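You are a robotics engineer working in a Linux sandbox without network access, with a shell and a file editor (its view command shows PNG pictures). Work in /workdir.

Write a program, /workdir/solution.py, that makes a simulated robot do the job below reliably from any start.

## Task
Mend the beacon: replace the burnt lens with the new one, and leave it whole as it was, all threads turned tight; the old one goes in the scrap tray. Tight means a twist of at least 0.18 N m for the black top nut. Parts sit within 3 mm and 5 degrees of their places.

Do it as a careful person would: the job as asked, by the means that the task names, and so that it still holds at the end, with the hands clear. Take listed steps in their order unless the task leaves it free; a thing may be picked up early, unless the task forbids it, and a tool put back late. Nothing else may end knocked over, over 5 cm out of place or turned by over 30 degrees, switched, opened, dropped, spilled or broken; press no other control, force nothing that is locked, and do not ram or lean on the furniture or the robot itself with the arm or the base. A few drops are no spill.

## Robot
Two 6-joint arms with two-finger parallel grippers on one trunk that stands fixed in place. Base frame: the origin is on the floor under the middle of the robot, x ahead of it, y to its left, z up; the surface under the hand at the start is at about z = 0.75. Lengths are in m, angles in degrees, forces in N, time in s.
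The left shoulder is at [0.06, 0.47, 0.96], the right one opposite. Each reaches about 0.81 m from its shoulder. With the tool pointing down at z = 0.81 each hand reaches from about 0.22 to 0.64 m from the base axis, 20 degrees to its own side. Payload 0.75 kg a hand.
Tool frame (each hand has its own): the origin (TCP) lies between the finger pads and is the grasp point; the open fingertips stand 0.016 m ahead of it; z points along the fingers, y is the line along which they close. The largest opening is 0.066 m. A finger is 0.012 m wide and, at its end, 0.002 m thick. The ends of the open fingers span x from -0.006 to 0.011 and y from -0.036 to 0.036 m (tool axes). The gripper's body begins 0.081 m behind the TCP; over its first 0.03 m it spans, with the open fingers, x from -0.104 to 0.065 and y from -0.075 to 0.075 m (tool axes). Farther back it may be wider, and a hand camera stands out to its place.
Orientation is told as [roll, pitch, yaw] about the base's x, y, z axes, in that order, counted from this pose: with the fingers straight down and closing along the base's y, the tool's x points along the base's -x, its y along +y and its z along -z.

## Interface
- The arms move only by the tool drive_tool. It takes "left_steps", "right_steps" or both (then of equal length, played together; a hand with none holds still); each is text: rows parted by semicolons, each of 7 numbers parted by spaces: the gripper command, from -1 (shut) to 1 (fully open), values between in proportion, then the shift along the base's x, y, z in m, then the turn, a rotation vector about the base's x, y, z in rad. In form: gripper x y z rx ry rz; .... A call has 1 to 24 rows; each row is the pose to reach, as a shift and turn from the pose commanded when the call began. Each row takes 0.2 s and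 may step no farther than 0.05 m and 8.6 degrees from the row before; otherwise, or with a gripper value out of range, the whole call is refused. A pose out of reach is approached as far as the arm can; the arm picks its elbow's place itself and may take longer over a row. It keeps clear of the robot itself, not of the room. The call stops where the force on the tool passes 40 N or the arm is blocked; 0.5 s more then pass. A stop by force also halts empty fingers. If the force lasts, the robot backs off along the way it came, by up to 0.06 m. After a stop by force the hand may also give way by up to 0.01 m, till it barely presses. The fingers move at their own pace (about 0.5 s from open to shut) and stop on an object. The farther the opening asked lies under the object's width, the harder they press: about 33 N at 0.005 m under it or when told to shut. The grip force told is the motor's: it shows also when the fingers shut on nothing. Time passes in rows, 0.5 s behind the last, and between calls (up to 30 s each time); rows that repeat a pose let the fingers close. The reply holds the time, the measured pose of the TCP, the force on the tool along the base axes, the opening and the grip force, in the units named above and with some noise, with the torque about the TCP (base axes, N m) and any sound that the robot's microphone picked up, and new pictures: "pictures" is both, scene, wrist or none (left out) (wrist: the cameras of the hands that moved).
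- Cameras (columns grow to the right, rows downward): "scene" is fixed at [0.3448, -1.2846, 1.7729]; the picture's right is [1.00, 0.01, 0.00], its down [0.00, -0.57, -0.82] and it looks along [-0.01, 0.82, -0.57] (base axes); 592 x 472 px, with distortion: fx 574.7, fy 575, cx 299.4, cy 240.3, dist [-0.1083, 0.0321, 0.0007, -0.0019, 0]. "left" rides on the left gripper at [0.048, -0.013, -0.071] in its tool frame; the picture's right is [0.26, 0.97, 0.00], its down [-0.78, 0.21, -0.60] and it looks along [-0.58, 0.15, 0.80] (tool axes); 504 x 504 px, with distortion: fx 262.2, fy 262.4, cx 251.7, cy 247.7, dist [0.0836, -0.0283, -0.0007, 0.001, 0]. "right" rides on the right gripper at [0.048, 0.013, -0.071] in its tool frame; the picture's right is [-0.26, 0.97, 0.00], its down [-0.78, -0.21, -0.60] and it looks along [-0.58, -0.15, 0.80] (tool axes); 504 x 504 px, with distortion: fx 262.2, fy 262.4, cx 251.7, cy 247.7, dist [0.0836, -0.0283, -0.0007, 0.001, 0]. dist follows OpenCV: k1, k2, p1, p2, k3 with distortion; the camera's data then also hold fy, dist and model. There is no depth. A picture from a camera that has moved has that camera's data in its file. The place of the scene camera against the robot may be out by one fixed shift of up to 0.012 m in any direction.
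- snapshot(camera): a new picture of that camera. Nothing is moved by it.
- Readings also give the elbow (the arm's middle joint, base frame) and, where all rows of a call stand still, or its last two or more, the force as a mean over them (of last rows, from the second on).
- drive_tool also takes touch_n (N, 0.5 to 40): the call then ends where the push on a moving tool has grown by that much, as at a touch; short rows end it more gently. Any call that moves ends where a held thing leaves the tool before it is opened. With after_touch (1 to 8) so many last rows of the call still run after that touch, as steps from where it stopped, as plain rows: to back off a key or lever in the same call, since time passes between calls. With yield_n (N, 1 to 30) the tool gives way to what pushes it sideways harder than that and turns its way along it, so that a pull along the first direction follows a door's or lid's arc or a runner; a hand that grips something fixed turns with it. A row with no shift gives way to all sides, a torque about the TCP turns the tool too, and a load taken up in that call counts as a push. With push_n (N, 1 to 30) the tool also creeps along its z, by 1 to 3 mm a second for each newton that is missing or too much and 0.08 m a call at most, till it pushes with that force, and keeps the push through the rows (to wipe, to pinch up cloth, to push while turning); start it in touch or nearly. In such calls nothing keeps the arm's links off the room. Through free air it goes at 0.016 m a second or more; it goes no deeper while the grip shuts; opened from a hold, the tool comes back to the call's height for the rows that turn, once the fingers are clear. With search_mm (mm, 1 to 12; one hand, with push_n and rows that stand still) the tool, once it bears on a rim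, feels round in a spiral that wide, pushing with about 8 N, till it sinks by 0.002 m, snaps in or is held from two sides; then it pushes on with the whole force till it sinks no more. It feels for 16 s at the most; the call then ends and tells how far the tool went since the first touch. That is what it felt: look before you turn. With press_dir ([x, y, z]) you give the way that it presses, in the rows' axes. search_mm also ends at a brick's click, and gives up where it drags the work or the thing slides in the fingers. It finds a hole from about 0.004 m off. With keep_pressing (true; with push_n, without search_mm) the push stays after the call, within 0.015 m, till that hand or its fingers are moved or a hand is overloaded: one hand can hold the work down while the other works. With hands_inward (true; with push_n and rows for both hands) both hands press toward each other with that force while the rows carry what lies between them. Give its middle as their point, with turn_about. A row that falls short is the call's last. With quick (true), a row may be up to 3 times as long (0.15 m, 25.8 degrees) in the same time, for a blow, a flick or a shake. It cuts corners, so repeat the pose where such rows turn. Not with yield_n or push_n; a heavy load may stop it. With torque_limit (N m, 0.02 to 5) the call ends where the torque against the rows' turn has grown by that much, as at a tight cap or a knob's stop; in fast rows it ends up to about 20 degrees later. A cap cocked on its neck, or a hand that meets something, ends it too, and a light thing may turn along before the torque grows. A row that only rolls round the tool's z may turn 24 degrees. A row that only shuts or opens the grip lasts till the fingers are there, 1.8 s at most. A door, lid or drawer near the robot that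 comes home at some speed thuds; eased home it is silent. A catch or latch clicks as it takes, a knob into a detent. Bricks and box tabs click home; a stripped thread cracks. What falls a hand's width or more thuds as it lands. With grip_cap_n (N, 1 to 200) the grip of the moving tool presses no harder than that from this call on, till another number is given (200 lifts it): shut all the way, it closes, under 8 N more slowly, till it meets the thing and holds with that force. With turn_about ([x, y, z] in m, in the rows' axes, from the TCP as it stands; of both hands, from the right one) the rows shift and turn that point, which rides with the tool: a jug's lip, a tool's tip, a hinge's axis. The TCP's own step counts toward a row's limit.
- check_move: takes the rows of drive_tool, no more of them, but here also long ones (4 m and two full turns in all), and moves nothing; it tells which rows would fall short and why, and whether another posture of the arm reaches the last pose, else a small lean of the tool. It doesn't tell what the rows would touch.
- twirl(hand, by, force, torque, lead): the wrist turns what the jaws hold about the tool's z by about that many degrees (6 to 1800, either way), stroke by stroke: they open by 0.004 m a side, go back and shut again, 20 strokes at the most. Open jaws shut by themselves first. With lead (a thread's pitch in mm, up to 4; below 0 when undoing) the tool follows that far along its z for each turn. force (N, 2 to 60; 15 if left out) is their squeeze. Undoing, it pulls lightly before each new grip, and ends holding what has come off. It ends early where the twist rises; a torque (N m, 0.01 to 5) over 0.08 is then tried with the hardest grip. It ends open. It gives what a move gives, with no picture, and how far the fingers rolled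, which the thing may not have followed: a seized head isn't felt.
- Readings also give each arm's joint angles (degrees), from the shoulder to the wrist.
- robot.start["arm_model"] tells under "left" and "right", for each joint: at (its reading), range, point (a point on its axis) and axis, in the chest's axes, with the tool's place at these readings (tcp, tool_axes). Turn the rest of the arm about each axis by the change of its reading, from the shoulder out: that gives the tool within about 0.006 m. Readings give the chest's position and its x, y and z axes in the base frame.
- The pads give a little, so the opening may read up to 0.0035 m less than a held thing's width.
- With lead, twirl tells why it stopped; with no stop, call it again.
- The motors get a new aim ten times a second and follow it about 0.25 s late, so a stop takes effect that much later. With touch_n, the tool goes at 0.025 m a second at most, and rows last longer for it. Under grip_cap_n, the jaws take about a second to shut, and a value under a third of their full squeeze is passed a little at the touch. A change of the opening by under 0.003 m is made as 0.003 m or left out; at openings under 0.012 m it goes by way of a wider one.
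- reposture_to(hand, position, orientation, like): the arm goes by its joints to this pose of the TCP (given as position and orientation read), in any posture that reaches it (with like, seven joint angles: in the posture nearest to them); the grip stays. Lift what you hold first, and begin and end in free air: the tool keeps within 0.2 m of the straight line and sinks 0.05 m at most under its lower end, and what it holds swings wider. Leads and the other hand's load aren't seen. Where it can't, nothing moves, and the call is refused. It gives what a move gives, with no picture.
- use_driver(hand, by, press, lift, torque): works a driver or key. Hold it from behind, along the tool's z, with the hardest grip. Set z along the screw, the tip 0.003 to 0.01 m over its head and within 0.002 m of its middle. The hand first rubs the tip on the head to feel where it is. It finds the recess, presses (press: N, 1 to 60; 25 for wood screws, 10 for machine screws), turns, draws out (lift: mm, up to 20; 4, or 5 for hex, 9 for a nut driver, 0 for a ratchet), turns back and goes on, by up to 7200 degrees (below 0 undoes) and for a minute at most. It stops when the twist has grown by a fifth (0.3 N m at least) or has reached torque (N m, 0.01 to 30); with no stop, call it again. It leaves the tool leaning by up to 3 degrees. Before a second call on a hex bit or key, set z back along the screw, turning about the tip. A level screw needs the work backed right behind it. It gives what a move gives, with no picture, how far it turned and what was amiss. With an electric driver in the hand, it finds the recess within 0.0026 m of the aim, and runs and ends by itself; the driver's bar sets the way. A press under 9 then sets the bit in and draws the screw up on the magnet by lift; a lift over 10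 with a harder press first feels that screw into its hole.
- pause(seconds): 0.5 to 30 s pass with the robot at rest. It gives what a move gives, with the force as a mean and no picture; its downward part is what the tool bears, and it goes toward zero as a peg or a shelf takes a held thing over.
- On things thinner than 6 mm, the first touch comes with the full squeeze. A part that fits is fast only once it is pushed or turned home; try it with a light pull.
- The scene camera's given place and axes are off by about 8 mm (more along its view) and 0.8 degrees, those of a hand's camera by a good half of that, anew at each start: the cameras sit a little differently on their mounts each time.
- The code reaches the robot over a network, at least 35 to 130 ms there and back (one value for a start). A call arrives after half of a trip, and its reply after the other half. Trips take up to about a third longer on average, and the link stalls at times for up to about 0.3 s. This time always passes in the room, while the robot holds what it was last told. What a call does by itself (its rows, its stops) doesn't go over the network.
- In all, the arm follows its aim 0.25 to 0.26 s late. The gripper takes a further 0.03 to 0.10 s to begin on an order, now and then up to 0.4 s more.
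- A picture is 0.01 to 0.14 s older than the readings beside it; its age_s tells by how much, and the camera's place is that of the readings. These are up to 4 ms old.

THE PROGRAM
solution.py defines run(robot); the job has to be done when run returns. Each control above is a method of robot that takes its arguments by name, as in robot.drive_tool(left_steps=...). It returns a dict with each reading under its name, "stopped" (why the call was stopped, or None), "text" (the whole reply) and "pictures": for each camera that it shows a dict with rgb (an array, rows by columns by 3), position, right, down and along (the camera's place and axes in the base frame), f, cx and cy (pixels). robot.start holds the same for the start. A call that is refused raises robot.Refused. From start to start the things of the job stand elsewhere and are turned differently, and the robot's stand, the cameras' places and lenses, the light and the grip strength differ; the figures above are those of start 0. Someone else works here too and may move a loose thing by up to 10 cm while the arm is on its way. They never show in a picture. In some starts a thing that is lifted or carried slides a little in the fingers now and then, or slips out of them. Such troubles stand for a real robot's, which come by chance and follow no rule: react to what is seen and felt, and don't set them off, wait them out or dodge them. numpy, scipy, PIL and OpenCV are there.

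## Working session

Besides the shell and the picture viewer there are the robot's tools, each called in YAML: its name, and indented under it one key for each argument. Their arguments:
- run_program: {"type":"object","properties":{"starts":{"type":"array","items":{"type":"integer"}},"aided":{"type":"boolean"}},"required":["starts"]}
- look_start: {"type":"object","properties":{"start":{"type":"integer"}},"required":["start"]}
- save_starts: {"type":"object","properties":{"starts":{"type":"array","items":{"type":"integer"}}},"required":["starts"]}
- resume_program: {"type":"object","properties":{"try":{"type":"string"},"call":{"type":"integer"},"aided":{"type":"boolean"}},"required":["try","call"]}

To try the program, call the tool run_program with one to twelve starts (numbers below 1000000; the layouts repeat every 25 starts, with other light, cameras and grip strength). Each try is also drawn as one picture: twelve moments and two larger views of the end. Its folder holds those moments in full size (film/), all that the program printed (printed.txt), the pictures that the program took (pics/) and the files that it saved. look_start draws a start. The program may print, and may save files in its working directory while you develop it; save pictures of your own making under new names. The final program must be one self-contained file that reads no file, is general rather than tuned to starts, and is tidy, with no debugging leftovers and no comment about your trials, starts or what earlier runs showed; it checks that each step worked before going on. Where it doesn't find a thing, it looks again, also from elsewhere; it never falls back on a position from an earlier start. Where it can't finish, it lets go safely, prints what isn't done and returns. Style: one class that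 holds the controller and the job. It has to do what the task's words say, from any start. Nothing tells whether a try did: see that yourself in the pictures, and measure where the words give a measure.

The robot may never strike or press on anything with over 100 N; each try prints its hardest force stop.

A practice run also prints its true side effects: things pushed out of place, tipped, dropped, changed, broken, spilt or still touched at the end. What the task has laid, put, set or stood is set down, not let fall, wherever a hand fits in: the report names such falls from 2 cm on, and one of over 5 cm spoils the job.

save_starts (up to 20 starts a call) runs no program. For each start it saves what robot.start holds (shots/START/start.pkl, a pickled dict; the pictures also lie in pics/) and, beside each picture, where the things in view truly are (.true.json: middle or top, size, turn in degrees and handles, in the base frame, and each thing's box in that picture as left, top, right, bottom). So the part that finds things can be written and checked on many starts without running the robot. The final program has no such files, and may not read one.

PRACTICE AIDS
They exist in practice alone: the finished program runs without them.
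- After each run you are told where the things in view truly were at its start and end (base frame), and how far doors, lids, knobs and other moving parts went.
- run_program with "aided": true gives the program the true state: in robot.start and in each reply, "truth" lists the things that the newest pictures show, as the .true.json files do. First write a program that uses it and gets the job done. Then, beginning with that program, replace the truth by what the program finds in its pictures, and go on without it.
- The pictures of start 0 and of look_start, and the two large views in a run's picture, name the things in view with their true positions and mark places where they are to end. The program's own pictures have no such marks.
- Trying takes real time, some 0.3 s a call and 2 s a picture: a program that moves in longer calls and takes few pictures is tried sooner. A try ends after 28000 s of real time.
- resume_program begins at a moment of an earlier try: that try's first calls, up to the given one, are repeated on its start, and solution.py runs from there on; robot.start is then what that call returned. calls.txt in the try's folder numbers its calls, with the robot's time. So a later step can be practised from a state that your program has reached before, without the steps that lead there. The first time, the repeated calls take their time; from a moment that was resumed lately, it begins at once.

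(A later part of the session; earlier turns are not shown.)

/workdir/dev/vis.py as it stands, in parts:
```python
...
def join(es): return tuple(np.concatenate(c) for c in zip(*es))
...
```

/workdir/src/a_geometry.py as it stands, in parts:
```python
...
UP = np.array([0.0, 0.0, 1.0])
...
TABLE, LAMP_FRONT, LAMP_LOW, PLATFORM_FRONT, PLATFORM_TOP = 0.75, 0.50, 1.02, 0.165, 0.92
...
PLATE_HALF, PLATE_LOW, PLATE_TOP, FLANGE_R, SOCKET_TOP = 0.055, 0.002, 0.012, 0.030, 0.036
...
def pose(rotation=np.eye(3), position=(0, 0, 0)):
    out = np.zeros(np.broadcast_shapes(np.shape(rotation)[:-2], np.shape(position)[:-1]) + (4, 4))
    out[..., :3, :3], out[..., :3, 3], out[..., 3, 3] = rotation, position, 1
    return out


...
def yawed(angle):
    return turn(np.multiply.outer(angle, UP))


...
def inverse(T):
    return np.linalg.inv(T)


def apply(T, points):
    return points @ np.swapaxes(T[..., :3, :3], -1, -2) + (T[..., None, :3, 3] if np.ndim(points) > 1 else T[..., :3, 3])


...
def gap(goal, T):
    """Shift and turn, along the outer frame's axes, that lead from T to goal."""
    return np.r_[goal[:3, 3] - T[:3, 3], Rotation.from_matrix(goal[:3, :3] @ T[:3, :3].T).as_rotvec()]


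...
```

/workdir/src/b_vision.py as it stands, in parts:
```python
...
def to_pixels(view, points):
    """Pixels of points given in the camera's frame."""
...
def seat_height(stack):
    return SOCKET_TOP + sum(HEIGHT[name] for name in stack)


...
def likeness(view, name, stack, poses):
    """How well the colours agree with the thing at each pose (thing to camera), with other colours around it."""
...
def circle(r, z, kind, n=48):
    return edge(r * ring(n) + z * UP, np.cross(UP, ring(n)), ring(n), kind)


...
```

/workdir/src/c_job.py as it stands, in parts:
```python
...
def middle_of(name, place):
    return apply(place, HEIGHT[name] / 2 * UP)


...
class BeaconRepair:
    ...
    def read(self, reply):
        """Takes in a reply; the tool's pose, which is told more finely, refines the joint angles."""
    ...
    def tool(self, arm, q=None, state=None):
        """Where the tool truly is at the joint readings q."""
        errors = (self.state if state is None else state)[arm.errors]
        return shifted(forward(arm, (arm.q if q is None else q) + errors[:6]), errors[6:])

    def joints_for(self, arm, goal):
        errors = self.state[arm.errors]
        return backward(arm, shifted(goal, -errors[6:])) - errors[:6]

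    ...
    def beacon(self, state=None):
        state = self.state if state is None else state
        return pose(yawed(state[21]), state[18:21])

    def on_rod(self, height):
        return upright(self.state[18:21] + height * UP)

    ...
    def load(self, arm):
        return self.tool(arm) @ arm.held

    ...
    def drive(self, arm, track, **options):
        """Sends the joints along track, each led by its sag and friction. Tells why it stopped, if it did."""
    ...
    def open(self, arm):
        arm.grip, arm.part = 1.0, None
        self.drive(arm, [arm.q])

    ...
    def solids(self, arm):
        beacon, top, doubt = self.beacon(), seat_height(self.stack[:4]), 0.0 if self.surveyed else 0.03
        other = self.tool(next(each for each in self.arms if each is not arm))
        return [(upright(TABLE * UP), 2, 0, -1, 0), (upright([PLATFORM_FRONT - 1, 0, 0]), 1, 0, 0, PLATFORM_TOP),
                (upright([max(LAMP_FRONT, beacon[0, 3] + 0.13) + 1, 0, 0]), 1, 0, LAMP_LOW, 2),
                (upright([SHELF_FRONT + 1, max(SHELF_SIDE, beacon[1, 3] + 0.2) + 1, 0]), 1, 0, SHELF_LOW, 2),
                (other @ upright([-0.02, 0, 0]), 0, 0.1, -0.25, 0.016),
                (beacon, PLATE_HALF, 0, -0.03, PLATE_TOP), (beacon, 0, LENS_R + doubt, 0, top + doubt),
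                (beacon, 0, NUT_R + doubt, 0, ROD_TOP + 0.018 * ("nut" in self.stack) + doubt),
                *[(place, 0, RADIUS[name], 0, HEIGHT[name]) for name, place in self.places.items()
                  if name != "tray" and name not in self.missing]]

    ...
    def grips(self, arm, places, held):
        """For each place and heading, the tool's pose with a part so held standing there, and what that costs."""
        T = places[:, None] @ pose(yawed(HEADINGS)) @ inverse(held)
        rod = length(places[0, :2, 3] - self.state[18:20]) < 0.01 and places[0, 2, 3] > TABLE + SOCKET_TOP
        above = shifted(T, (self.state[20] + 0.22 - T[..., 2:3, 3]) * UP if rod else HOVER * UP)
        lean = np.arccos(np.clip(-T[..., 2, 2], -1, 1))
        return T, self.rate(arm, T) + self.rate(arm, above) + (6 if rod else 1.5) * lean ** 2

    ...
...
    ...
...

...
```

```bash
        self.sight_beacon(self.look(arm))
        self.aim(arm, arm.held[:3, 3], self.state[18:21])
        entered = self.state[20] + ROD_TOP - 0.0023
        self.rise(arm, entered - 0.007 - self.load(arm)[2, 3], 0.003, touch_n=4)
        if self.load(arm)[2, 3] > entered:
            self.drive(arm, [arm.q] * 2, push_n=6, search_mm=4, press_dir=[0, 0, -1])
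            require(self.load(arm)[2, 3] < entered, f"the {TITLE[name]} didn't go onto the rod")
        floor = self.state[20] + seat
        if self.load(arm)[2, 3] > floor + 0.008:
            self.rise(arm, floor + 0.006 - self.load(arm)[2, 3], 0.008, touch_n=12)
        require(self.lower(arm, floor) < 0.005, f"the {TITLE[name]} didn't slide home")
        self.stack.append(name)
        self.let_go(arm)

    def carry_beacon(self, targets):
        """Lifts the whole beacon by its sounder and stands it on the table at the best of these places."""
        options = []
        for arm, lean in itertools.product(self.arms, LEANS[:3]):
            T, cost = self.grips(arm, self.on_rod(0)[None], holding("beacon", lean))
            ways = (targets - self.state[18:21])[:, None]
            cost = cost + self.rate(arm, shifted(T, ways)) + self.rate(arm, shifted(T, ways + 0.07 * UP)) + 6 * lean
            cost += 10 * length(ways) + 0.5 * penalty(self.room_at(targets)[:, None], 0.11, -0.1)
            options.append((cost.min(), arm, T[0, cheapest(cost)[1]], targets[cheapest(cost)[0]]))
        cost, arm, T, target = min(options, key=lambda option: option[0])
        require(cost < BARRED, "no grip serves to move the beacon")
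        held = inverse(T) @ self.on_rod(0)
        self.face_beacon(arm, T)
        self.travel(arm, self.on_rod(0) @ inverse(held) @ upright(-0.04 * UP))
        self.close_in(arm, "beacon", self.on_rod(0), held)
        require(self.shut(arm, "beacon", 200), "the fingers missed the beacon")
        arm.part, arm.held, start = "beacon", inverse(self.tool(arm)) @ self.beacon(), self.tool(arm)
        way = target - self.state[18:21]
        try:
            for shift in (0.022 * UP, way * [1, 1, 0] + 0.022 * UP):
                require(not self.move(arm, shifted(start, shift), 0.008), "the beacon met something")
        finally:
            if arm.part:
                self.lower(arm, TABLE)
                self.lose("beacon", self.load(arm)[:3, 3])
                self.state[20] = self.load(arm)[2, 3]
                self.let_go(arm)

    # ---- the nut

    def plan_strokes(self):
        """The arm, the hold and the headings of the longest strokes that can be made about the rod."""
        nut, options = self.on_rod(self.seat("nut")), []
        for arm, lean in itertools.product(self.arms, np.radians([0, 7, 12, 20])):
            swings, azimuth = np.radians(np.arange(0, 136, 9)), self.azimuth(arm, nut[:3, 3])
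            T = nut @ pose(yawed(azimuth + np.outer(swings, [-1, 1]))) @ inverse(holding("nut", lean))
            cost = np.maximum.accumulate(self.rate(arm, T).max(1)) + 10 / (swings + 1e-3) + 8 * lean + (lean > 0)
            options.append((cost.min(), arm, holding("nut", lean), azimuth, swings[cost.argmin()]))
        cost, arm, held, azimuth, swing = min(options, key=lambda option: option[0])
        require(cost < BARRED, "no hand can turn the nut")
        if not self.sight_beacon(self.view_of(arm, nut[:3, 3] - 0.08 * UP, lean=0.1, distance=0.24)):
            self.missing.add("beacon")
            raise RuntimeError("the beacon isn't where it was")
        self.travel(arm, self.on_rod(self.seat("nut")) @ pose(yawed(azimuth)) @ inverse(held))
        return SimpleNamespace(arm=arm, held=held, middle=azimuth, swing=swing, heading=azimuth)

    def wind(self, stroke, angle, **options):
        """Turns the hand about the rod, counterclockwise from above; tells why it stopped, if it did."""
        arm, before = stroke.arm, self.tool(stroke.arm)
        if stroke.held[2, 2] < -0.999:
            angles = np.linspace(0, angle, int(abs(angle) / 0.36) + 2)[1:]
            track = arm.q - np.outer(angles, np.eye(6)[5])
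        else:
            angles = np.linspace(0, angle, int(abs(angle) / 0.11) + 2)[1:]
            track = self.joints_for(arm, self.on_rod(0) @ pose(yawed(angles)) @ inverse(self.on_rod(0)) @ before)
        stopped = self.drive(arm, track, **options)
        moved = self.tool(arm) @ inverse(before) @ pose(yawed(-angle))
        angle += np.arctan2(moved[1, 0], moved[0, 0]) if not stopped else \
            -np.sign(angle) * ((0.2 - np.sign(angle) * np.arctan2(moved[1, 0], moved[0, 0])) % (2 * np.pi) - 0.2)
        stroke.heading += angle
        self.unscrewed += (arm.grip < 0) * angle / (2 * np.pi)
        return stopped

    def regrip(self, stroke, swing, force):
        arm = stroke.arm
        if arm.grip < 0:
            self.open(arm)
        require(not self.wind(stroke, stroke.middle + swing - stroke.heading), "the hand met something")
        self.sight_beacon(self.look(arm))
        nut = self.on_rod(self.seat("nut")) @ pose(yawed(stroke.heading))
        if length(gap(nut @ inverse(stroke.held), self.tool(arm))[:3]) > 0.002:
            self.reach(arm, nut @ inverse(stroke.held), 0.005)
        self.aim(arm, apply(stroke.held, GRIP_HEIGHT["nut"] * UP), nut[:3, 3])
        if not self.shut(arm, "nut", force):
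            self.missing.add("beacon")
            raise RuntimeError("the fingers missed the nut")

    def unscrew(self):
        stroke = self.plan_strokes()
        while self.unscrewed < THREAD_TURNS + 0.4:
            self.regrip(stroke, -stroke.swing, 200)
            left = 2 * np.pi * (THREAD_TURNS + 0.45 - self.unscrewed)
            require(not self.wind(stroke, min(2 * stroke.swing, left)), "the nut didn't turn")
        self.let_go(stroke.arm)

    def tighten(self):
        """Runs the nut down with a grip that slips before the beacon turns, then draws it tight by small steps."""
        stroke, drags, snug = self.plan_strokes(), [], False
        arm, self.unscrewed = stroke.arm, min(self.unscrewed, THREAD_TURNS)
        while not self.tight:
            if self.unscrewed < -2.5:
                self.unscrewed = THREAD_TURNS
                raise RuntimeError("the nut doesn't draw tight")
            self.regrip(stroke, 0.4 if snug else stroke.swing, 200 if snug else 18)
            drag = np.median(drags) if drags else 0.07
            if snug:
                for _ in range(8):
                    self.wind(stroke, -0.09)
                    self.drive(arm, [arm.q] * 3)
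                    if arm.twist > drag + 0.3:
                        break
                self.tight, snug = arm.twist > drag + 0.25, False
            elif self.unscrewed > THREAD_TURNS - 0.5:
                self.wind(stroke, -2 * stroke.swing, push_n=3, press_dir=[0, 0, -1])
            else:
                snug = bool(self.wind(stroke, -2 * stroke.swing, torque_limit=0.2)) or arm.twist > drag + 0.15
                drags += [arm.twist] * (not snug)
        self.unscrewed = 0.0
        self.let_go(arm)

    # ---- the job

    def check(self):
        """Looks the finished work over."""
        view = self.view_of(self.nearest_arms(self.state[18:21])[0], self.state[18:21] + 0.09 * UP, lean=0.45)
        require(self.sight_beacon(view), "the beacon isn't where it was")
        colours = likeness(view, "beacon", MENDED, (inverse(self.camera(view)) @ self.beacon())[None])[0]
        require(colours > 0.5 and self.is_on_rod(view, "nut", 0.005), "the beacon doesn't look whole")
        floor = self.tray_floor()[:3, 3]
        view = self.view_of(self.nearest_arms(floor)[0], floor)
        for name in ("tray", "burnt"):
            seen = self.confirm(view, name, self.places[name], 10)
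            if seen is None:
                self.lose(name, floor)
            else:
                self.places[name] = seen
        self.checked = True

    def step(self):
        """Does what is next, going by how things stand; False once nothing is left."""
        holder = next((arm for arm in self.arms if arm.part), None)
        sound = self.stack == MENDED[:len(self.stack)]
        if not self.surveyed:
            self.survey()
        elif holder:
            self.lift_clear(holder)
            self.set_down(holder, *self.parking(self.load(holder)[:3, 3], self.state[18:21]), WOOD)
        elif "beacon" in self.missing:
            self.find_beacon()
        elif "new" in self.missing and self.state[20] > TABLE + 0.015:
            self.home = self.state[18:20].copy() if self.home is None else self.home
            self.lose("new", self.home)
            self.carry_beacon(self.spots(0.085, 0.14))
        elif self.missing:
            self.find(min(self.missing))
        elif self.home is not None and length(self.places["new"][:2, 3] - self.home) < 0.11:
            self.shift("new", park=True)
        elif self.home is not None and length(self.state[18:20] - self.home) > 0.015:
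            self.carry_beacon(np.array([[*self.home, TABLE]]))
        elif self.home is not None:
            self.home = None
        elif not sound and self.stack[-1] == "nut" and self.unscrewed < THREAD_TURNS + 0.4:
            self.unscrew()
        elif not sound:
            self.shift(self.stack[-1], to_tray=self.stack[-1] == "burnt", park=self.stack[-1] != "burnt")
        elif not self.in_tray("burnt"):
            self.shift("burnt", to_tray=True)
        elif self.stack != MENDED:
            self.shift(MENDED[len(self.stack)])
        elif not self.tight:
            self.tighten()
        elif not self.checked:
            self.check()
        else:
            return False
        return True

    def recover(self):
        for arm in self.arms:
            self.anchor(arm)
            if arm.grip < 0 and not arm.part:
                self.open(arm)

    def leave(self):
        for arm in self.arms:
            if arm.part:
                self.lower(arm, TABLE)
                self.let_go(arm)
        for arm in self.arms:
            self.rest(arm)

    def undone(self):
        burnt_away = "burnt" in self.places and not self.missing & {"burnt", "tray"} and self.in_tray("burnt")
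        tasks = (("the burnt lens isn't in the scrap tray", burnt_away), ("the new lens isn't in", "new" in self.stack),
                 ("the beacon isn't whole", len(self.stack) == len(MENDED)), ("the nut isn't drawn tight", self.tight),
                 ("the work isn't checked", self.checked))
        return [task for task, done in tasks if not done]

    def attempt(self, action):
        try:
            return action()
        except (RuntimeError, np.linalg.LinAlgError, self.robot.Refused) as trouble:
            print(f"Trouble: {trouble}.")
            self.mishaps += 1
            if action != self.recover:
                self.attempt(self.recover)
            return True

    def run(self):
        for _ in range(100):
            if self.mishaps > 20 or not self.attempt(self.step):
                break
        self.attempt(self.leave)
        print("Not done: " + "; ".join(self.undone()) + "." if self.undone() else "The beacon is mended.")


HAND_SPHERES = hand_spheres()


def run(robot):
    BeaconRepair(robot).run()
E
python - <<'E'
s=open('/workdir/src/a_geometry.py').read()
s=s.replace("MAP_X, MAP_Y = np.arange(0.15, 0.8, 0.005), np.arange(-0.65, 0.6, 0.005)","SHELF_FRONT, SHELF_SIDE, SHELF_LOW, CELL = 0.34, 0.30, 1.09, 0.005\nMAP_X, MAP_Y = np.arange(0.15, 0.8, CELL), np.arange(-0.65, 0.6, CELL)")
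s=s.replace("BROKEN, MENDED =","TITLE = {name: name + \" lens\" * (name in (\"green\", \"burnt\", \"new\", \"red\")) for name in HEIGHT}\nBROKEN, MENDED =")
open('/workdir/src/a_geometry.py','w').write(s)
E
python - <<'E'
import pickle,glob
L=pickle.load(open(glob.glob('/workdir/runs/021*100')[0]+'/log.pkl','rb'))
for i in (0,7,8): print(L[i][0],[k for k in L[i][2]])
print([t['name'] for t in L[0][2]['truth']]); print(L[0][2]['truth'][0]); print(L[8][2]['text'])
E
```

```text
start ['stopped', 'text', 't', 'left_position', 'left_orientation', 'left_contact_force', 'left_torque', 'left_width', 'left_finger_force', 'left_joint angles', 'left_elbow', 'right_position', 'right_orientation', 'right_contact_force', 'right_torque', 'right_width', 'right_finger_force', 'right_joint angles', 'right_elbow', 'chest position', 'chest axes', 'truth', 'pictures', 'arm_model']
snapshot ['stopped', 'text', 'taken', 'truth', 'pictures']
drive_tool ['stopped', 'text', 't', 'left_position', 'left_orientation', 'left_contact_force', 'left_torque', 'left_width', 'left_finger_force', 'left_joint angles', 'left_elbow', 'right_position', 'right_orientation', 'right_contact_force', 'right_torque', 'right_width', 'right_finger_force', 'right_joint angles', 'right_elbow', "left joints allow a turn about the tool's z of", 'chest position', 'chest axes', 'truth', 'pictures']
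['beacon base', 'green lens', 'new lens', 'red lens', 'white sounder', 'black top nut', 'burnt lens', 'col scrap', 'scrap tray']
{'name': 'beacon base', 'centre': [0.427, -0.008, 0.833], 'size': [0.11, 0.11, 0.166], 'yaw': -82.0, 'tilt': 0, 'foot_top_z': [0.75, 0.916]}
t: 23.3
left_position: [0.2931, 0.1485, 1.0722]
left_orientation: [0.0, 0.3, -12.7]
left_contact_force: [-0.9, 2.0, -1.2]
left_torque: [-0.01, 0.0, -0.05]
left_width: 0.066
left_finger_force: 0.0
left_joint angles: [53.9, 7.7, 0.0, 78.1, 0.2, 94.6, 41.2]
left_elbow: [0.118, 0.3899, 1.2488]
right_position: [0.2391, -0.3508, 1.0701]
right_orientation: [0.0, -5.6, 57.4]
right_contact_force: [0.8, 1.3, 0.8]
right_torque: [-0.03, -0.03, -0.01]
right_width: 0.066
right_finger_force: 0.0
right_joint angles: [31.4, -30.7, 0.0, 116.8, 2.5, 88.9, -26.0]
right_elbow: [-0.0269, -0.523, 1.248]
left joints allow a turn about the tool's z of: [210.0, -130.0]
chest position: [0.0001, 0.0001, 0.9598]
chest axes: [[1.0, 0.0, 0.0], [0.0, 1.0, 0.0], [0.0, 0.0, 1.0]]
```

```bash
cd /workdir && python - <<'E'
s=open('src/c_job.py').read()
def sub(a,b,n=1):
    global s
    assert s.count(a)>=1,a
    s=s.replace(a,b)
old=s[s.index("        return SimpleNamespace(arm=arm, held=held, middle=azimuth"):s.index("    def regrip(")]
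sub(old,'''        return SimpleNamespace(arm=arm, held=held, middle=pose(yawed(azimuth)), swing=swing)

    def swing_of(self, stroke):
        T = inverse(stroke.middle) @ self.tool(stroke.arm) @ stroke.held
        return np.arctan2(T[1, 0], T[0, 0])

    def wind(self, stroke, swing, **options):
        """Turns the hand about the rod to this swing, counterclockwise from above. Tells why it stopped, if it did."""
        arm, before, rod = stroke.arm, self.swing_of(stroke), self.on_rod(0)
        plumb = stroke.held[2, 2] < -0.999
        angles = np.linspace(0, swing - before, int(abs(swing - before) / (0.36 if plumb else 0.11)) + 2)[1:]
        if plumb:
            track = arm.q - np.outer(angles, np.eye(6)[5])
        else:
            track = self.joints_for(arm, rod @ pose(yawed(angles)) @ inverse(rod) @ self.tool(arm))
        stopped = self.drive(arm, track, **options)
        self.unscrewed += (arm.grip < 0) * (self.swing_of(stroke) - before) / (2 * np.pi)
        return stopped

''')
sub("self.wind(stroke, stroke.middle + swing - stroke.heading)","self.wind(stroke, swing)")
sub("@ pose(yawed(stroke.heading))","@ stroke.middle @ pose(yawed(self.swing_of(stroke)))")
sub("self.wind(stroke, min(2 * stroke.swing, left))","self.wind(stroke, min(stroke.swing, left - stroke.swing))")
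sub("self.wind(stroke, -0.09)","self.wind(stroke, self.swing_of(stroke) - 0.09)")
sub("self.wind(stroke, -2 * stroke.swing,","self.wind(stroke, -stroke.swing,")
sub(""" and places[0, 2, 3] > TABLE + SOCKET_TOP""","")
sub("""        beacon, top, doubt = self.beacon(), seat_height(self.stack[:4]), 0.0 if self.surveyed else 0.03
""","""        beacon, top = self.beacon(), seat_height(self.stack[:4])
        doubt = min(0.1, 0.01 + 2 * np.sqrt(self.covariance[18, 18])) * ("beacon" in self.missing)
""")
sub("LENS_R + doubt, 0, top + doubt)","LENS_R + doubt, 0, top)")
sub("""("nut" in self.stack) + doubt)""","""("nut" in self.stack) + min(doubt, 0.03))""")
open('src/c_job.py','w').write(s)
E
cat > dev/trace.py <<'E'


# ======== development harness
import pickle, os, sys, traceback, time as _time
np.set_printoptions(suppress=True, precision=1, linewidth=220, floatmode='fixed')
LOG = open('dev.txt', 'w')
TN = {'beacon': 'beacon base', 'new': 'new lens', 'red': 'red lens', 'burnt': 'burnt lens', 'sounder': 'white sounder', 'nut': 'black top nut', 'tray': 'scrap tray', 'green': 'green lens'}
class Rec:
    def __init__(s, robot): s.r = robot; s.start = robot.start; s.Refused = robot.Refused; s.n = 0; s.t = 0; s.truth = {}; s.depth = 0; s.calls = []
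    def __getattr__(s, name):
        if name.startswith('__'): raise AttributeError(name)
        def f(**k):
            s.n += 1
            o = getattr(s.r, name)(**k); s.t = o.get('t', s.t); s.calls.append((name, k, {a: b for a, b in o.items() if a != 'pictures'}))
            for t in o.get('truth', []): s.truth[t['name']] = t
            extra = [l for l in o['text'].split('\n') if not l.startswith(('left', 'right', 'chest', 't:', 'taken', 'truth'))]
            if extra: log('   >', {a: b for a, b in k.items() if 'steps' not in a and a not in ('position', 'orientation', 'like')}, ' '.join(extra)[:260])
            return o
        return f
def log(*a): print('%4d %5.0f' % (REC.n, REC.t), ' ' * REC.depth, *a, file=LOG, flush=True)
def mm(x): return np.asarray(x) * ([1e3] * 3 + [57.3] * 3)[:len(x)]
def overlay(view, k=2):
    im = cv2.resize((255 * (view.image.clip(0, 255) / 255.) ** .75).astype(np.uint8), None, fx=k, fy=k, interpolation=cv2.INTER_CUBIC)
    for f in getattr(view, 'fits', []):
        if f is None or not hasattr(f, 'edges'): continue
        for a, g in zip(to_pixels(view, apply(f.T, f.edges[:, :3])), f.good):
            cv2.circle(im, tuple(np.round((a + .5) * k - .5).astype(int)), 1, (0, 255, 255) if g else (255, 0, 255), -1)
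    os.makedirs('ov', exist_ok=True); cv2.imwrite(f'ov/{view.n}.jpg', im[..., ::-1], [1, 80])
_measure, _detect, _make_view, INDET = measure, detect, make_view, []
def make_view(p):
    v = _make_view(p); v.n = REC.n; v.fits = []; return v
def measure(view, name, *a, **k):
    f = _measure(view, name, *a, **k)
    if not INDET:
        view.fits.append(f); overlay(view); log('. pic', view.n, name, 'score %.2f share %.2f like %.2f' % (f.score, f.share, likeness(view, name, a[0], f.T[None])[0]), 'moved', mm(gap(inverse(a[1]) @ f.T, np.eye(4))))
    return f
def detect(view, name, *a, **k):
    INDET.append(1); f = _detect(view, name, *a, **k); INDET.pop()
    if f: view.fits.append(f); overlay(view); log('. pic', view.n, 'detect', name, 'merit %.2f score %.2f' % (f.merit, f.score), mm(middle_of(name, inverse(a[1]) @ f.T)), 'tilt %.0f' % np.degrees(np.arccos((inverse(a[1]) @ f.T)[2, 2].clip(-1, 1))))
    return f
def short(x):
    if isinstance(x, SimpleNamespace): return getattr(x, 'hand', '') or ('pic%d' % x.n if hasattr(x, 'n') else '')
    if isinstance(x, np.ndarray):
        if x.shape == (4, 4): return '%s h%.0f l%.0f' % (mm(x[:3, 3]).round().astype(int), np.degrees(np.arctan2(-x[0, 1], x[1, 1])), np.degrees(np.arccos(abs(x[2, 2]).clip(0, 1))))
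        return str(mm(x)) if x.shape == (3,) else '[]'
    if isinstance(x, (list, tuple)): return '[..]'
    return '%.4f' % x if isinstance(x, float) else str(x)
def armstate(j, a):
    s = 'tcp-B %s w %.1f Fz %.1f M %.2f' % (mm(j.tool(a)[:3, 3] - j.state[18:21]), a.width * 1e3, a.push, a.twist)
    if a.part: s += ' foot-B %s tilt %s' % (mm(j.load(a)[:3, 3] - j.state[18:21]), np.degrees(j.load(a)[:2, 2]))
    return s
def trace(name, before=False, after=None):
    f = getattr(BeaconRepair, name)
    def g(j, *a, **k):
        head = '%s(%s)' % (name, ', '.join([short(x) for x in a] + ['%s=%s' % (p, short(q)) for p, q in k.items()]))
        if before: log(head)
        REC.depth += before; t0 = _time.process_time()
        try: r = f(j, *a, **k)
        except Exception as e:
            if not getattr(e, 'shown', 0): log('!!!', name, repr(e), '' if type(e) is RuntimeError else traceback.format_exc()); e.shown = 1
            raise
        finally: REC.depth -= before
        if after: log(name + ' ends' if before else head, '->', short(r), after(j, a, r))
        return r
    setattr(BeaconRepair, name, g)
def err_beacon(j, a, r):
    t = REC.truth.get('beacon base')
    return 'B %s yaw %.1f' % (mm(j.state[18:21]), np.degrees(j.state[21])) + (' true %s %s tilt %s' % (mm(np.array(t['centre']) - .083 * UP), t['yaw'], t['tilt']) if t else '')
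def places(j, a, r): return ' '.join('%s%s %s true %s' % (n, '?' * (n in j.missing), mm(middle_of(n, p)), mm(REC.truth.get(TN[n], {}).get('centre', [0, 0, 0]))) for n, p in j.places.items())
arm0 = lambda j, a, r: armstate(j, a[0])
for n in 'shift pick thread carry_beacon unscrew tighten check find_beacon recover leave face_beacon'.split(): trace(n, True)
for n in 'survey find set_down'.split(): trace(n, True, places)
trace('learn', False, err_beacon)
for n in 'lower aim shut rise'.split(): trace(n, False, arm0)
trace('reach', False, lambda j, a, r: 'miss %s' % mm(gap(a[1], j.tool(a[0]))))
trace('travel', False, lambda j, a, r: 'miss %s' % mm(gap(a[1], j.tool(a[0]))))
trace('wind', False, lambda j, a, r: 'turns %.2f ' % j.unscrewed + armstate(j, a[0].arm))
trace('plan_strokes', False, lambda j, a, r: '%s swing %.0f lean %.0f' % (r.arm.hand, np.degrees(r.swing), np.degrees(np.arccos(-r.held[2, 2]))))
for n in 'shows is_on_rod'.split(): trace(n, False, lambda j, a, r: '')
def run(robot):
    global REC
    REC = Rec(robot); j = BeaconRepair(REC)
    try: j.run()
    except Exception: log(traceback.format_exc()); print('CRASH')
    finally:
        pickle.dump(REC.calls, open('calls.pkl', 'wb')); pickle.dump({k: v for k, v in j.__dict__.items() if k != 'robot'}, open('job.pkl', 'wb'))
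        log('END mishaps', j.mishaps, j.undone(), 'cpu %.0f' % _time.process_time())
E
cat > build.sh <<'E'
#!/bin/sh
cd /workdir
cat src/a_geometry.py > solution.py; printf '\n\n' >> solution.py; cat src/b_vision.py src/c_job.py >> solution.py
[ "$1" = final ] || cat dev/trace.py >> solution.py
python -m py_compile solution.py && awk 'length>120{print FILENAME": "FNR": "length}' src/*.py
E
chmod +x build.sh; ./build.sh; python -c "
import scipy,numpy as np,sys;print(scipy.__version__,np.__version__,sys.version)
from scipy.spatial.transform import Rotation as R; print(R.from_rotvec(np.zeros((0,3))).as_matrix().shape)"; python -m pyflakes solution.py; df -h /workdir | tail -1; du -sh runs
```

```text
src/a_geometry.py: 74: 121
src/c_job.py: 321: 123
1.16.1 2.3.5 3.13.15 (main, Aug  5 2026, 12:25:43) [GCC 15.3.0]
(0, 3, 3)
/dev/vda        252G  2.2G   79G   3% /
700M	runs
python3.13: No module named pyflakes
```

run_program:
  starts: [2,8]
  aided: true

```text
start 2: the program ran to its end; ended at 690 s after 459 calls; force stops 0; side effects: none; picture: runs/022_start2/film.png
truly, at the start (base frame, m): beacon base middle [0.29, 0.099, 0.833], turned -65.0 degrees; green lens middle [0.29, 0.099, 0.802], turned -65.0 degrees; new lens middle [0.272, 0.286, 0.766], turned -74.0 degrees; red lens middle [0.29, 0.099, 0.866], turned -65.0 degrees; white sounder middle [0.29, 0.099, 0.894], turned -65.0 degrees; black top nut middle [0.29, 0.099, 0.917], turned -65.0 degrees; burnt lens middle [0.29, 0.099, 0.834], turned -65.0 degrees; col scrap top [0.257, -0.097, 0.754], turned -90.0 degrees; scrap tray middle [0.257, -0.097, 0.764], turned -90.0 degrees; hard drive middle [0.492, -0.035, 0.76], turned -89.0 degrees; hard drive middle [0.493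, -0.166, 0.76], turned -91.0 degrees; patch lead middle [0.503, 0.159, 0.753]; right patch plug middle [0.568, 0.06, 0.757], turned -90.0 degrees; steel parts dish middle [0.49, 0.335, 0.771], turned -90.0 degrees
truly, at the end (base frame, m): beacon base middle [0.29, 0.099, 0.833], turned -69.0 degrees; green lens middle [0.29, 0.099, 0.802], turned -69.0 degrees; new lens middle [0.29, 0.1, 0.834], turned -54.0 degrees; red lens middle [0.29, 0.1, 0.866], turned -115.0 degrees; white sounder middle [0.29, 0.098, 0.894], turned -69.0 degrees; black top nut middle [0.29, 0.099, 0.917], turned 144.0 degrees; burnt lens middle [0.255, -0.1, 0.77], turned -87.0 degrees; col scrap top [0.257, -0.097, 0.754], turned -90.0 degrees; scrap tray middle [0.257, -0.097, 0.764], turned -90.0 degrees; cross screwdriver middle [0.435, -0.455, 0.765], turned -86.0 degrees; case screw middle [0.472, 0.323, 0.768], turned 10.0 degrees; steel parts dish middle [0.49, 0.335, 0.771], turned -90.0 degrees; hard drive middle [0.492, -0.295, 0.76], turned -89.0 degrees; case screw middle [0.51, 0.317, 0.768], turned 125.0 degrees
truly, parts that move: cable tester power switch slides from 0 (shut) to 12 (open) mm: 0 at the start, 0 to 0 on the way, 0 at the end; dock clone button slides from 0 (shut) to 2 (open) mm: -0 at the start, -0 to -0 on the way, -0 at the end; label print button slides from 0 (shut) to 2 (open) mm: -0 at the start, -0 to -0 on the way, -0 at the end; dock test button slides from 0 (shut) to 2 (open) mm: -0 at the start, -0 to -0 on the way, -0 at the end
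Trouble: the beacon doesn't look whole.
Trouble: the beacon doesn't look whole.
Trouble: the beacon doesn't look whole.
Trouble: the beacon doesn't look whole.
The beacon is mended.

start 8: the program ran to its end; ended at 519 s after 369 calls; force stops 0; side effects: none; picture: runs/022_start8/film.png
truly, at the start (base frame, m): beacon base middle [0.319, -0.093, 0.833], turned -107.0 degrees; green lens middle [0.319, -0.093, 0.802], turned -107.0 degrees; new lens middle [0.401, -0.003, 0.766], turned -123.0 degrees; red lens middle [0.319, -0.093, 0.866], turned -107.0 degrees; white sounder middle [0.319, -0.093, 0.894], turned -107.0 degrees; black top nut middle [0.319, -0.093, 0.917], turned -107.0 degrees; burnt lens middle [0.319, -0.093, 0.834], turned -107.0 degrees; col scrap top [0.353, -0.313, 0.754], turned -125.0 degrees; scrap tray middle [0.353, -0.313, 0.764], turned -125.0 degrees; case screw middle [0.522, 0.123, 0.768], turned 10.0 degrees; patch lead middle [0.552, -0.041, 0.753]; steel parts dish middle [0.54, 0.135, 0.771], turned -90.0 degrees; case screw middle [0.56, 0.117, 0.768], turned 125.0 degrees; case screw middle [0.55, 0.155, 0.768], turned -70.0 degrees; hard drive middle [0.542, -0.235, 0.76], turned -89.0 degrees; hard drive middle [0.543, -0.366, 0.76], turned -91.0 degrees
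truly, at the end (base frame, m): beacon base middle [0.318, -0.092, 0.833], turned -107.0 degrees; green lens middle [0.319, -0.093, 0.802], turned -107.0 degrees; new lens middle [0.401, -0.003, 0.766], turned -123.0 degrees; red lens middle [0.319, -0.093, 0.866], turned -107.0 degrees; white sounder middle [0.318, -0.093, 0.894], turned -107.0 degrees; black top nut middle [0.436, -0.323, 0.764], turned 175.0 degrees; burnt lens middle [0.318, -0.093, 0.834], turned -107.0 degrees; col scrap top [0.353, -0.313, 0.754], turned -125.0 degrees; scrap tray middle [0.353, -0.313, 0.764], turned -125.0 degrees
Trouble: the hand didn't get to its place.
Trouble: the nut can't be set down as it is held.
Trouble: the nut can't be set down as it is held.
Trouble: the nut can't be set down as it is held.
Trouble: the nut can't be set down as it is held.
Trouble: the nut can't be set down as it is held.
Trouble: the nut can't be set down as it is held.
Trouble: the nut can't be set down as it is held.
Trouble: the nut can't be set down as it is held.
Trouble: the nut can't be set down as it is held.
Trouble: the nut can't be set down as it is held.
Trouble: the nut can't be set down as it is held.
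Trouble: the nut can't be set down as it is held.
Trouble: the nut can't be set down as it is held.
Trouble: the nut can't be set down as it is held.
Trouble: the nut can't be set down as it is held.
Trouble: the nut can't be set down as it is held.
Trouble: the nut can't be set down as it is held.
Trouble: the nut can't be set down as it is held.
Trouble: the nut can't be set down as it is held.
Trouble: the nut can't be set down as it is held.
Not done: the burnt lens isn't in the scrap tray; the new lens isn't in; the beacon isn't whole; the nut isn't drawn tight; the work isn't checked.
```

```bash
cd /workdir; grep -v "travel(" runs/022_start2/dev.txt | cut -c1-190 | awk 'NR<=135'
```

```text
   0     0  survey()
  16    33   find_beacon([..])
  16    33    . pic 16 beacon score 0.01 share 0.56 like 0.12 moved [ 24.8  -6.0 -15.3  -0.9  -1.0   0.1]
  16    33    . pic 16 detect beacon merit 0.77 score 0.90 [290.4  85.7 782.8] tilt 2
  16    33    learn(pic16, ) -> True B [286.6 104.9 746.0] yaw 26.5 true [290.0  99.0 750.0] -65.0 tilt 0
  18    39    . pic 18 beacon score 0.85 share 1.00 like 0.97 moved [ 3.6 -4.2  1.3 -0.5 -0.2 -0.4]
  18    39    . pic 18 detect beacon merit 0.83 score 0.85 [291.4 103.2 797.3] tilt 1
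  18    39    learn(pic18, ) -> True B [292.7 104.1 750.0] yaw 24.9 true [290.0  99.0 750.0] -65.0 tilt 0
  20    43    . pic 20 beacon score 0.88 share 1.00 like 0.84 moved [-1.8 -2.3  2.5  0.0 -0.6 -0.1]
  20    43    . pic 20 detect beacon merit 0.75 score 0.89 [291.6 101.1 802.5] tilt 1
  20    43    learn(pic20, ) -> True B [290.1 103.1 745.9] yaw 25.2 true [290.0  99.0 750.0] -65.0 tilt 0
  22    50    . pic 22 beacon score 0.81 share 1.00 like 0.97 moved [ 0.4  2.5  3.8  0.7 -0.2 -0.2]
  22    50    . pic 22 detect beacon merit 0.83 score 0.86 [289.5 104.9 799.7] tilt 1
  22    50    learn(pic22, ) -> True B [292.1 104.3 744.3] yaw 24.8 true [290.0  99.0 750.0] -65.0 tilt 0
  25    59    . pic 25 beacon score 0.96 share 1.00 like 0.84 moved [-11.3   0.5   5.5   0.1   3.9   3.8]
  25    59    . pic 25 detect beacon merit 0.81 score 0.96 [284.6 101.5 799.8] tilt 4
  25    59    learn(pic25, ) -> True B [293.7 104.1 746.3] yaw 24.8 true [290.0  99.0 750.0] -65.0 tilt 0
  27    64    . pic 27 beacon score 0.93 share 1.00 like 0.96 moved [-1.1  0.6  0.5  0.4  0.5 -0.2]
  27    64    . pic 27 detect beacon merit 0.89 score 0.93 [293.0 104.0 796.8] tilt 1
  27    64    learn(pic27, ) -> True B [295.2 102.6 745.8] yaw 25.2 true [290.0  99.0 750.0] -65.0 tilt 0
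  29    71    . pic 29 beacon score 0.89 share 1.00 like 0.84 moved [-0.3 -0.3 -1.0 -0.1  0.1  0.2]
  29    71    . pic 29 detect beacon merit 0.76 score 0.90 [295.2 102.3 794.8] tilt 0
  29    71    learn(pic29, ) -> True B [295.0 102.7 745.8] yaw 25.5 true [290.0  99.0 750.0] -65.0 tilt 0
  29    71   . pic 4 detect tray merit 0.83 score 0.95 [260.5 -98.3 761.3] tilt 6
  29    71   . pic 13 detect tray merit 0.86 score 1.00 [267.9 -88.9 758.5] tilt 2
  29    71   . pic 16 detect tray merit 0.84 score 1.00 [263.0 -95.1 759.0] tilt 1
  29    71   . pic 27 detect tray merit 0.78 score 0.85 [ 269.6 -104.5  750.9] tilt 11
  29    71   . pic 1 detect new merit 0.60 score 1.00 [276.6 291.4 767.3] tilt 1
  29    71   . pic 10 detect new merit 0.92 score 0.97 [278.6 289.8 761.3] tilt 2
  29    71   . pic 12 detect new merit 0.97 score 1.00 [278.0 292.3 764.4] tilt 0
  29    71   . pic 18 detect new merit 0.92 score 0.95 [282.9 307.0 752.0] tilt 1
  29    71   . pic 20 detect new merit 0.95 score 0.98 [282.6 295.9 756.3] tilt 1
  29    71   . pic 27 detect new merit 0.94 score 0.97 [279.1 293.8 761.7] tilt 3
  29    71  survey ends -> None new [279.1 293.8 761.7] true [272.0 286.0 766.0] tray [260.5 -98.3 761.3] true [257.0 -97.0 764.0]
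  29    71  unscrew()
  31    82   . pic 31 beacon score 0.95 share 1.00 like 0.96 moved [ 0.4  0.2  1.0 -0.2  0.0 -0.3]
  31    82   learn(pic31, ) -> True B [295.4 102.2 749.9] yaw 25.1 true [290.0  99.0 750.0] -65.0 tilt 0
  32    84   plan_strokes() ->  left swing 135 lean 0
  33    86   wind(, -2.3562) -> None turns 0.00 tcp-B [ -0.7  -0.3 180.4] w 66.1 Fz -1.1 M 0.02
  34    86   . pic 34 beacon score 0.96 share 1.00 like 0.60 moved [-0.7 -0.1  0.6 -0.0  0.3  0.2]
  34    86   learn(pic34, ) -> True B [295.4 101.8 749.9] yaw 25.5 true [290.0  99.0 750.0] -65.0 tilt 0
  34    86   aim(left, [0.0 0.0 9.0], [295.4 101.8 905.9]) -> None tcp-B [ -0.5  -0.2 180.0] w 66.1 Fz -1.1 M 0.02
  35    88   shut(left, nut, 200) -> True tcp-B [ -0.2  -0.3 180.0] w 25.8 Fz 0.5 M 0.05
  36    91   wind(, 2.3562) -> None turns 0.75 tcp-B [  0.5   0.5 180.7] w 25.8 Fz 4.2 M -0.06
  38    95   wind(, -2.3562) -> None turns 0.75 tcp-B [  1.4  -2.0 180.2] w 65.8 Fz -0.4 M 0.01
  39    95   . pic 39 beacon score 0.95 share 1.00 like 0.60 moved [ 0.3  0.1 -0.0  0.1  0.1  0.1]
  39    95   learn(pic39, ) -> True B [295.7 101.8 749.9] yaw 25.6 true [290.0  99.0 750.0] -65.0 tilt 0
  40    96   reach(left, [296 102 932] h168 l0, 0.0050) -> None miss [ 0.1  0.2  1.2 -0.3 -0.0  0.4]
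  40    96   aim(left, [0.0 0.0 9.0], [295.7 101.8 906.7]) -> None tcp-B [ -0.1  -0.2 180.5] w 65.8 Fz -0.3 M 0.00
  41    98   shut(left, nut, 200) -> True tcp-B [ -0.9   0.2 180.8] w 25.8 Fz -0.5 M 0.01
  42   101   wind(, 2.3562) -> None turns 1.50 tcp-B [  0.2   0.9 181.5] w 25.8 Fz -0.4 M -0.05
  44   106   wind(, -2.3562) -> None turns 1.50 tcp-B [ -0.3   2.2 181.6] w 65.8 Fz 0.4 M 0.02
  45   106   . pic 45 beacon score 0.97 share 1.00 like 0.60 moved [-0.3  0.2  0.3  0.1  0.1 -0.1]
  45   106   learn(pic45, ) -> True B [295.5 101.7 749.9] yaw 25.5 true [290.0  99.0 750.0] -65.0 tilt 0
  46   106   reach(left, [296 102 932] h168 l0, 0.0050) -> None miss [-0.9 -1.0  0.3  0.0 -0.0 -0.1]
  49   109   aim(left, [0.0 0.0 9.0], [295.5 101.7 907.4]) -> None tcp-B [ -0.0  -0.4 182.9] w 65.8 Fz 0.0 M -0.04
  50   111   shut(left, nut, 200) -> True tcp-B [ -0.4  -0.1 182.6] w 25.8 Fz 0.6 M -0.03
  51   114   wind(, 2.3562) -> None turns 2.25 tcp-B [  0.5   0.5 183.4] w 25.8 Fz 3.8 M -0.04
  53   119   wind(, -2.3562) -> None turns 2.25 tcp-B [  0.2  -1.5 183.0] w 65.8 Fz 0.2 M 0.02
  54   119   . pic 54 beacon score 0.97 share 1.00 like 0.60 moved [ 0.2 -0.3  0.2  0.0  0.1  0.1]
  54   119   learn(pic54, ) -> True B [295.9 101.5 749.9] yaw 25.6 true [290.0  99.0 750.0] -65.0 tilt 0
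  56   120   aim(left, [0.0 0.0 9.0], [295.9 101.5 908.2]) -> None tcp-B [ -0.0  -0.2 183.0] w 65.8 Fz 0.2 M 0.06
  57   122   shut(left, nut, 200) -> True tcp-B [  0.6  -0.4 183.0] w 25.8 Fz 1.1 M -0.06
  58   126   wind(, 2.3562) -> None turns 3.00 tcp-B [ -0.2  -0.7 183.5] w 25.8 Fz 4.3 M -0.06
  60   130   wind(, -2.3562) -> None turns 3.00 tcp-B [  0.1  -0.7 183.5] w 65.8 Fz -0.4 M 0.03
  61   130   . pic 61 beacon score 0.96 share 1.00 like 0.60 moved [-0.3  0.2  0.2  0.1  0.1 -0.1]
  61   130   learn(pic61, ) -> True B [295.8 101.5 749.9] yaw 25.5 true [290.0  99.0 750.0] -65.0 tilt 0
  63   132   aim(left, [0.0 0.0 9.0], [295.8 101.5 908.9]) -> None tcp-B [  0.2  -0.3 183.3] w 65.8 Fz 0.6 M 0.01
  64   133   shut(left, nut, 200) -> True tcp-B [  0.0  -0.2 183.3] w 25.8 Fz -0.9 M 0.00
  65   137   wind(, 2.3562) -> None turns 3.75 tcp-B [  0.4  -0.1 183.9] w 25.5 Fz 6.0 M -0.07
  67   141   wind(, -2.3562) -> None turns 3.75 tcp-B [  0.7  -1.1 182.9] w 65.5 Fz 0.1 M 0.03
  68   141   . pic 68 beacon score 0.97 share 1.00 like 0.60 moved [-0.0  0.1 -0.0  0.0  0.1  0.1]
  68   141   learn(pic68, ) -> True B [295.8 101.5 749.9] yaw 25.6 true [290.0  99.0 750.0] -65.0 tilt 0
  69   142   reach(left, [296 102 935] h168 l0, 0.0050) -> None miss [ 0.9  0.4  0.8 -0.1  0.0  0.5]
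  75   147   aim(left, [0.0 0.0 9.0], [295.8 101.5 909.7]) -> None tcp-B [ -0.8   0.4 184.2] w 65.5 Fz -0.7 M 0.07
  76   148   shut(left, nut, 200) -> True tcp-B [ -0.9   0.1 184.3] w 25.8 Fz 0.6 M -0.05
  77   152   wind(, 2.3562) -> None turns 4.49 tcp-B [  0.5   1.1 184.9] w 25.8 Fz 0.5 M -0.06
  79   156   wind(, -2.3562) -> None turns 4.49 tcp-B [  0.2   1.0 184.6] w 65.8 Fz -1.1 M 0.03
  80   156   . pic 80 beacon score 0.96 share 1.00 like 0.60 moved [ 0.0 -0.1 -0.1 -0.0  0.0 -0.0]
  80   156   learn(pic80, ) -> True B [295.9 101.5 749.9] yaw 25.6 true [290.0  99.0 750.0] -65.0 tilt 0
  81   157   aim(left, [0.0 0.0 9.0], [295.9 101.5 910.4]) -> None tcp-B [  0.1  -0.0 185.0] w 65.8 Fz -0.4 M 0.05
  82   159   shut(left, nut, 200) -> True tcp-B [  0.1  -0.0 185.1] w 25.8 Fz -0.2 M 0.02
  83   162   wind(, 2.3562) -> None turns 5.24 tcp-B [  0.1  -0.1 185.5] w 25.5 Fz -0.1 M -0.05
  85   166   wind(, -2.3562) -> None turns 5.24 tcp-B [  0.3  -0.4 185.9] w 65.5 Fz -0.7 M 0.03
  86   166   . pic 86 beacon score 0.97 share 1.00 like 0.60 moved [ 0.0 -0.1 -0.0 -0.0 -0.1 -0.0]
  86   166   learn(pic86, ) -> True B [295.9 101.5 749.9] yaw 25.6 true [290.0  99.0 750.0] -65.0 tilt 0
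  89   169   aim(left, [0.0 0.0 9.0], [295.9 101.5 911.2]) -> None tcp-B [  0.1   0.5 186.2] w 65.5 Fz -0.5 M -0.02
  90   171   shut(left, nut, 200) -> True tcp-B [  0.1   0.1 186.3] w 25.5 Fz -0.7 M -0.07
  91   174   wind(, 2.3562) -> None turns 5.99 tcp-B [  0.5   0.1 186.8] w 25.5 Fz 1.2 M -0.05
  93   178   wind(, -2.3562) -> None turns 5.99 tcp-B [ -0.3  -0.1 186.4] w 65.5 Fz 0.7 M 0.05
  94   178   . pic 94 beacon score 0.96 share 1.00 like 0.60 moved [ 0.0 -0.0  0.1  0.0  0.1  0.0]
  94   178   learn(pic94, ) -> True B [296.0 101.5 749.9] yaw 25.6 true [290.0  99.0 750.0] -65.0 tilt 0
  94   178   aim(left, [0.0 0.0 9.0], [296.0 101.5 911.9]) -> None tcp-B [ -0.3  -0.1 186.3] w 65.5 Fz 0.7 M 0.05
  95   180   shut(left, nut, 200) -> True tcp-B [ -0.1  -0.1 186.3] w 25.5 Fz 1.3 M 0.03
  96   184   wind(, 2.3562) -> None turns 6.74 tcp-B [  0.3   0.5 186.7] w 25.5 Fz 0.5 M -0.02
  99   187  shift(nut, to_tray=False, park=True)
  99   187   pick(left, nut, [296 102 912] h-0 l0, [296 102 937] h-68 l0)
  99   187    face_beacon(left, [296 102 937] h-68 l0)
 102   196     . pic 102 beacon score 0.98 share 1.00 like 0.60 moved [ 1.1  0.0  0.1  0.1 -0.2 -0.2]
 102   196     learn(pic102, ) -> True B [296.5 101.6 749.9] yaw 25.4 true [290.0  99.0 750.0] -65.0 tilt 0
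 104   201    reach(left, [296 102 937] h-68 l0, 0.0080, touch_n=15) -> None miss [-1.3 -0.1 -1.0 -0.1  0.2 -0.3]
 110   206    aim(left, [ 0.0 -0.0  9.0], [296.5 101.6 928.2]) -> None tcp-B [  0.5   0.2 184.9] w 65.5 Fz 0.6 M -0.04
 111   208    shut(left, nut, 25) -> True tcp-B [  0.0  -0.7 183.6] w 25.8 Fz -0.2 M -0.04
 112   210    rise(left, 0.0150, 0.0060) -> None tcp-B [  0.5  -0.4 197.5] w 25.8 Fz -2.3 M 0.01 foot-B [  0.5   0.5 176.2] tilt [ 0.0 -0.2]
 113   211    rise(left, 0.0118, 0.0100) -> None tcp-B [  0.5   0.1 209.8] w 25.8 Fz -1.8 M -0.02 foot-B [  0.5   1.0 188.6] tilt [ 0.0 -0.2]
 114   211    . pic 114 nut score 0.93 share 0.70 like 0.96 moved [-0.5  0.4 -0.9  2.3  1.3  0.0]
 114   211   set_down(left, [], [], 0)
 116   216    . pic 116 nut score 0.96 share 0.69 like 0.68 moved [-0.1  0.2  0.1  0.5  0.3  0.3]
 116   216    shows(pic116, [430 110 750] h-0 l0, 0.0340, 0) -> True 
 119   221       > {'touch_n': 4} stopped in row 7 (left hand): the force on the tool changed by as much as was asked; the commanded pose now lies on the row's line, as far along as the tool
 120   222    rise(left, -0.0123, 0.0030, touch_n=4) -> stopped in row 7 (left hand): the force on the tool changed by as much as was asked; the commanded pose now lies on the row's line, as
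 120   222    lower(left, 0.7500) -> -0.0012 tcp-B [131.4  10.2  20.9] w 25.8 Fz 0.0 M 0.02 foot-B [131.2  10.5  -1.1] tilt [ 0.3 -0.4]
 124   226    . pic 124 nut score 1.00 share 1.00 like 0.61 moved [ 1.9 -2.3 -1.8  0.6 -2.4 -0.2]
 124   226   set_down ends -> None new [279.1 293.8 761.7] true [272.0 286.0 766.0] tray [260.5 -98.3 761.3] true [257.0 -97.0 764.0] nut [430.5 111.4 758.0] true [424.0 108.0 761.0]
 124   226  shift(sounder, to_tray=False, park=True)
 124   226   pick(left, sounder, [296 102 882] h-0 l0, [297 100 905] h-68 l0)
 124   226    face_beacon(left, [297 100 905] h-68 l0)
 126   231     . pic 126 beacon score 0.98 share 1.00 like 0.60 moved [-0.0  0.2  0.1  0.0 -0.1 -0.0]
 126   231     learn(pic126, ) -> True B [296.3 101.6 749.9] yaw 25.4 true [290.0  99.0 750.0] -65.0 tilt 0
 130   237    reach(left, [297 100 905] h-68 l0, 0.0080, touch_n=15) -> None miss [-1.1  0.1 -0.4  0.0  0.2 -0.4]
 135   241    aim(left, [2.0 0.0 9.0], [296.3 101.6 896.4]) -> None tcp-B [  1.0  -2.1 158.7] w 65.8 Fz -0.9 M -0.03
 136   243    shut(left, sounder, 25) -> True tcp-B [  1.5  -3.2 159.0] w 49.0 Fz -0.1 M 0.03
 137   244    rise(left, 0.0150, 0.0060) -> None tcp-B [  1.4  -2.1 171.7] w 49.0 Fz -3.2 M -0.01 foot-B [ -0.1   1.3 144.6] tilt [ 0.1 -0.3]
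 138   246    rise(left, 0.0434, 0.0100) -> None tcp-B [  1.7  -2.0 216.3] w 49.0 Fz -2.3 M -0.01 foot-B [  0.2   1.4 189.2] tilt [ 0.0 -0.3]
 139   246    . pic 139 sounder score 0.85 share 0.77 like 0.74 moved [ 0.3 -0.6  0.1  0.0 -0.2 -0.0]
 139   246   set_down(left, [], [], 0)
 141   250    . pic 141 sounder score 1.00 share 0.77 like 0.97 moved [ 0.0  0.0  0.0  0.2  0.3 -0.0]
 141   250    shows(pic141, [390 190 750] h-0 l0, 0.0340, 0) -> True 
 144   255       > {'touch_n': 4} stopped in row 6 (left hand): the force on the tool changed by as much as was asked; the commanded pose now lies on the row's line, as far along as the tool
 145   256    rise(left, -0.0124, 0.0030, touch_n=4) -> stopped in row 6 (left hand): the force on the tool changed by as much as was asked; the commanded pose now lies on the row's line, as
 145   256    lower(left, 0.7500) -> -0.0016 tcp-B [93.6 87.2 25.5] w 49.0 Fz -0.3 M 0.03 foot-B [92.5 89.8 -1.5] tilt [-0.0 -0.3]
 149   260    . pic 149 sounder score 1.00 share 1.00 like 0.98 moved [ 0.3  0.1 -0.2 -0.2  0.3 -0.0]
 149   260   set_down ends -> None new [279.1 293.8 761.7] true [272.0 286.0 766.0] tray [260.5 -98.3 761.3] true [257.0 -97.0 764.0] nut [430.5 111.4 758.0] true [424.0 108.0 761.0] sounder
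 149   260  shift(red, to_tray=False, park=True)
 149   260   pick(left, red, [296 102 850] h-0 l0, [297 100 879] h-68 l0)
```

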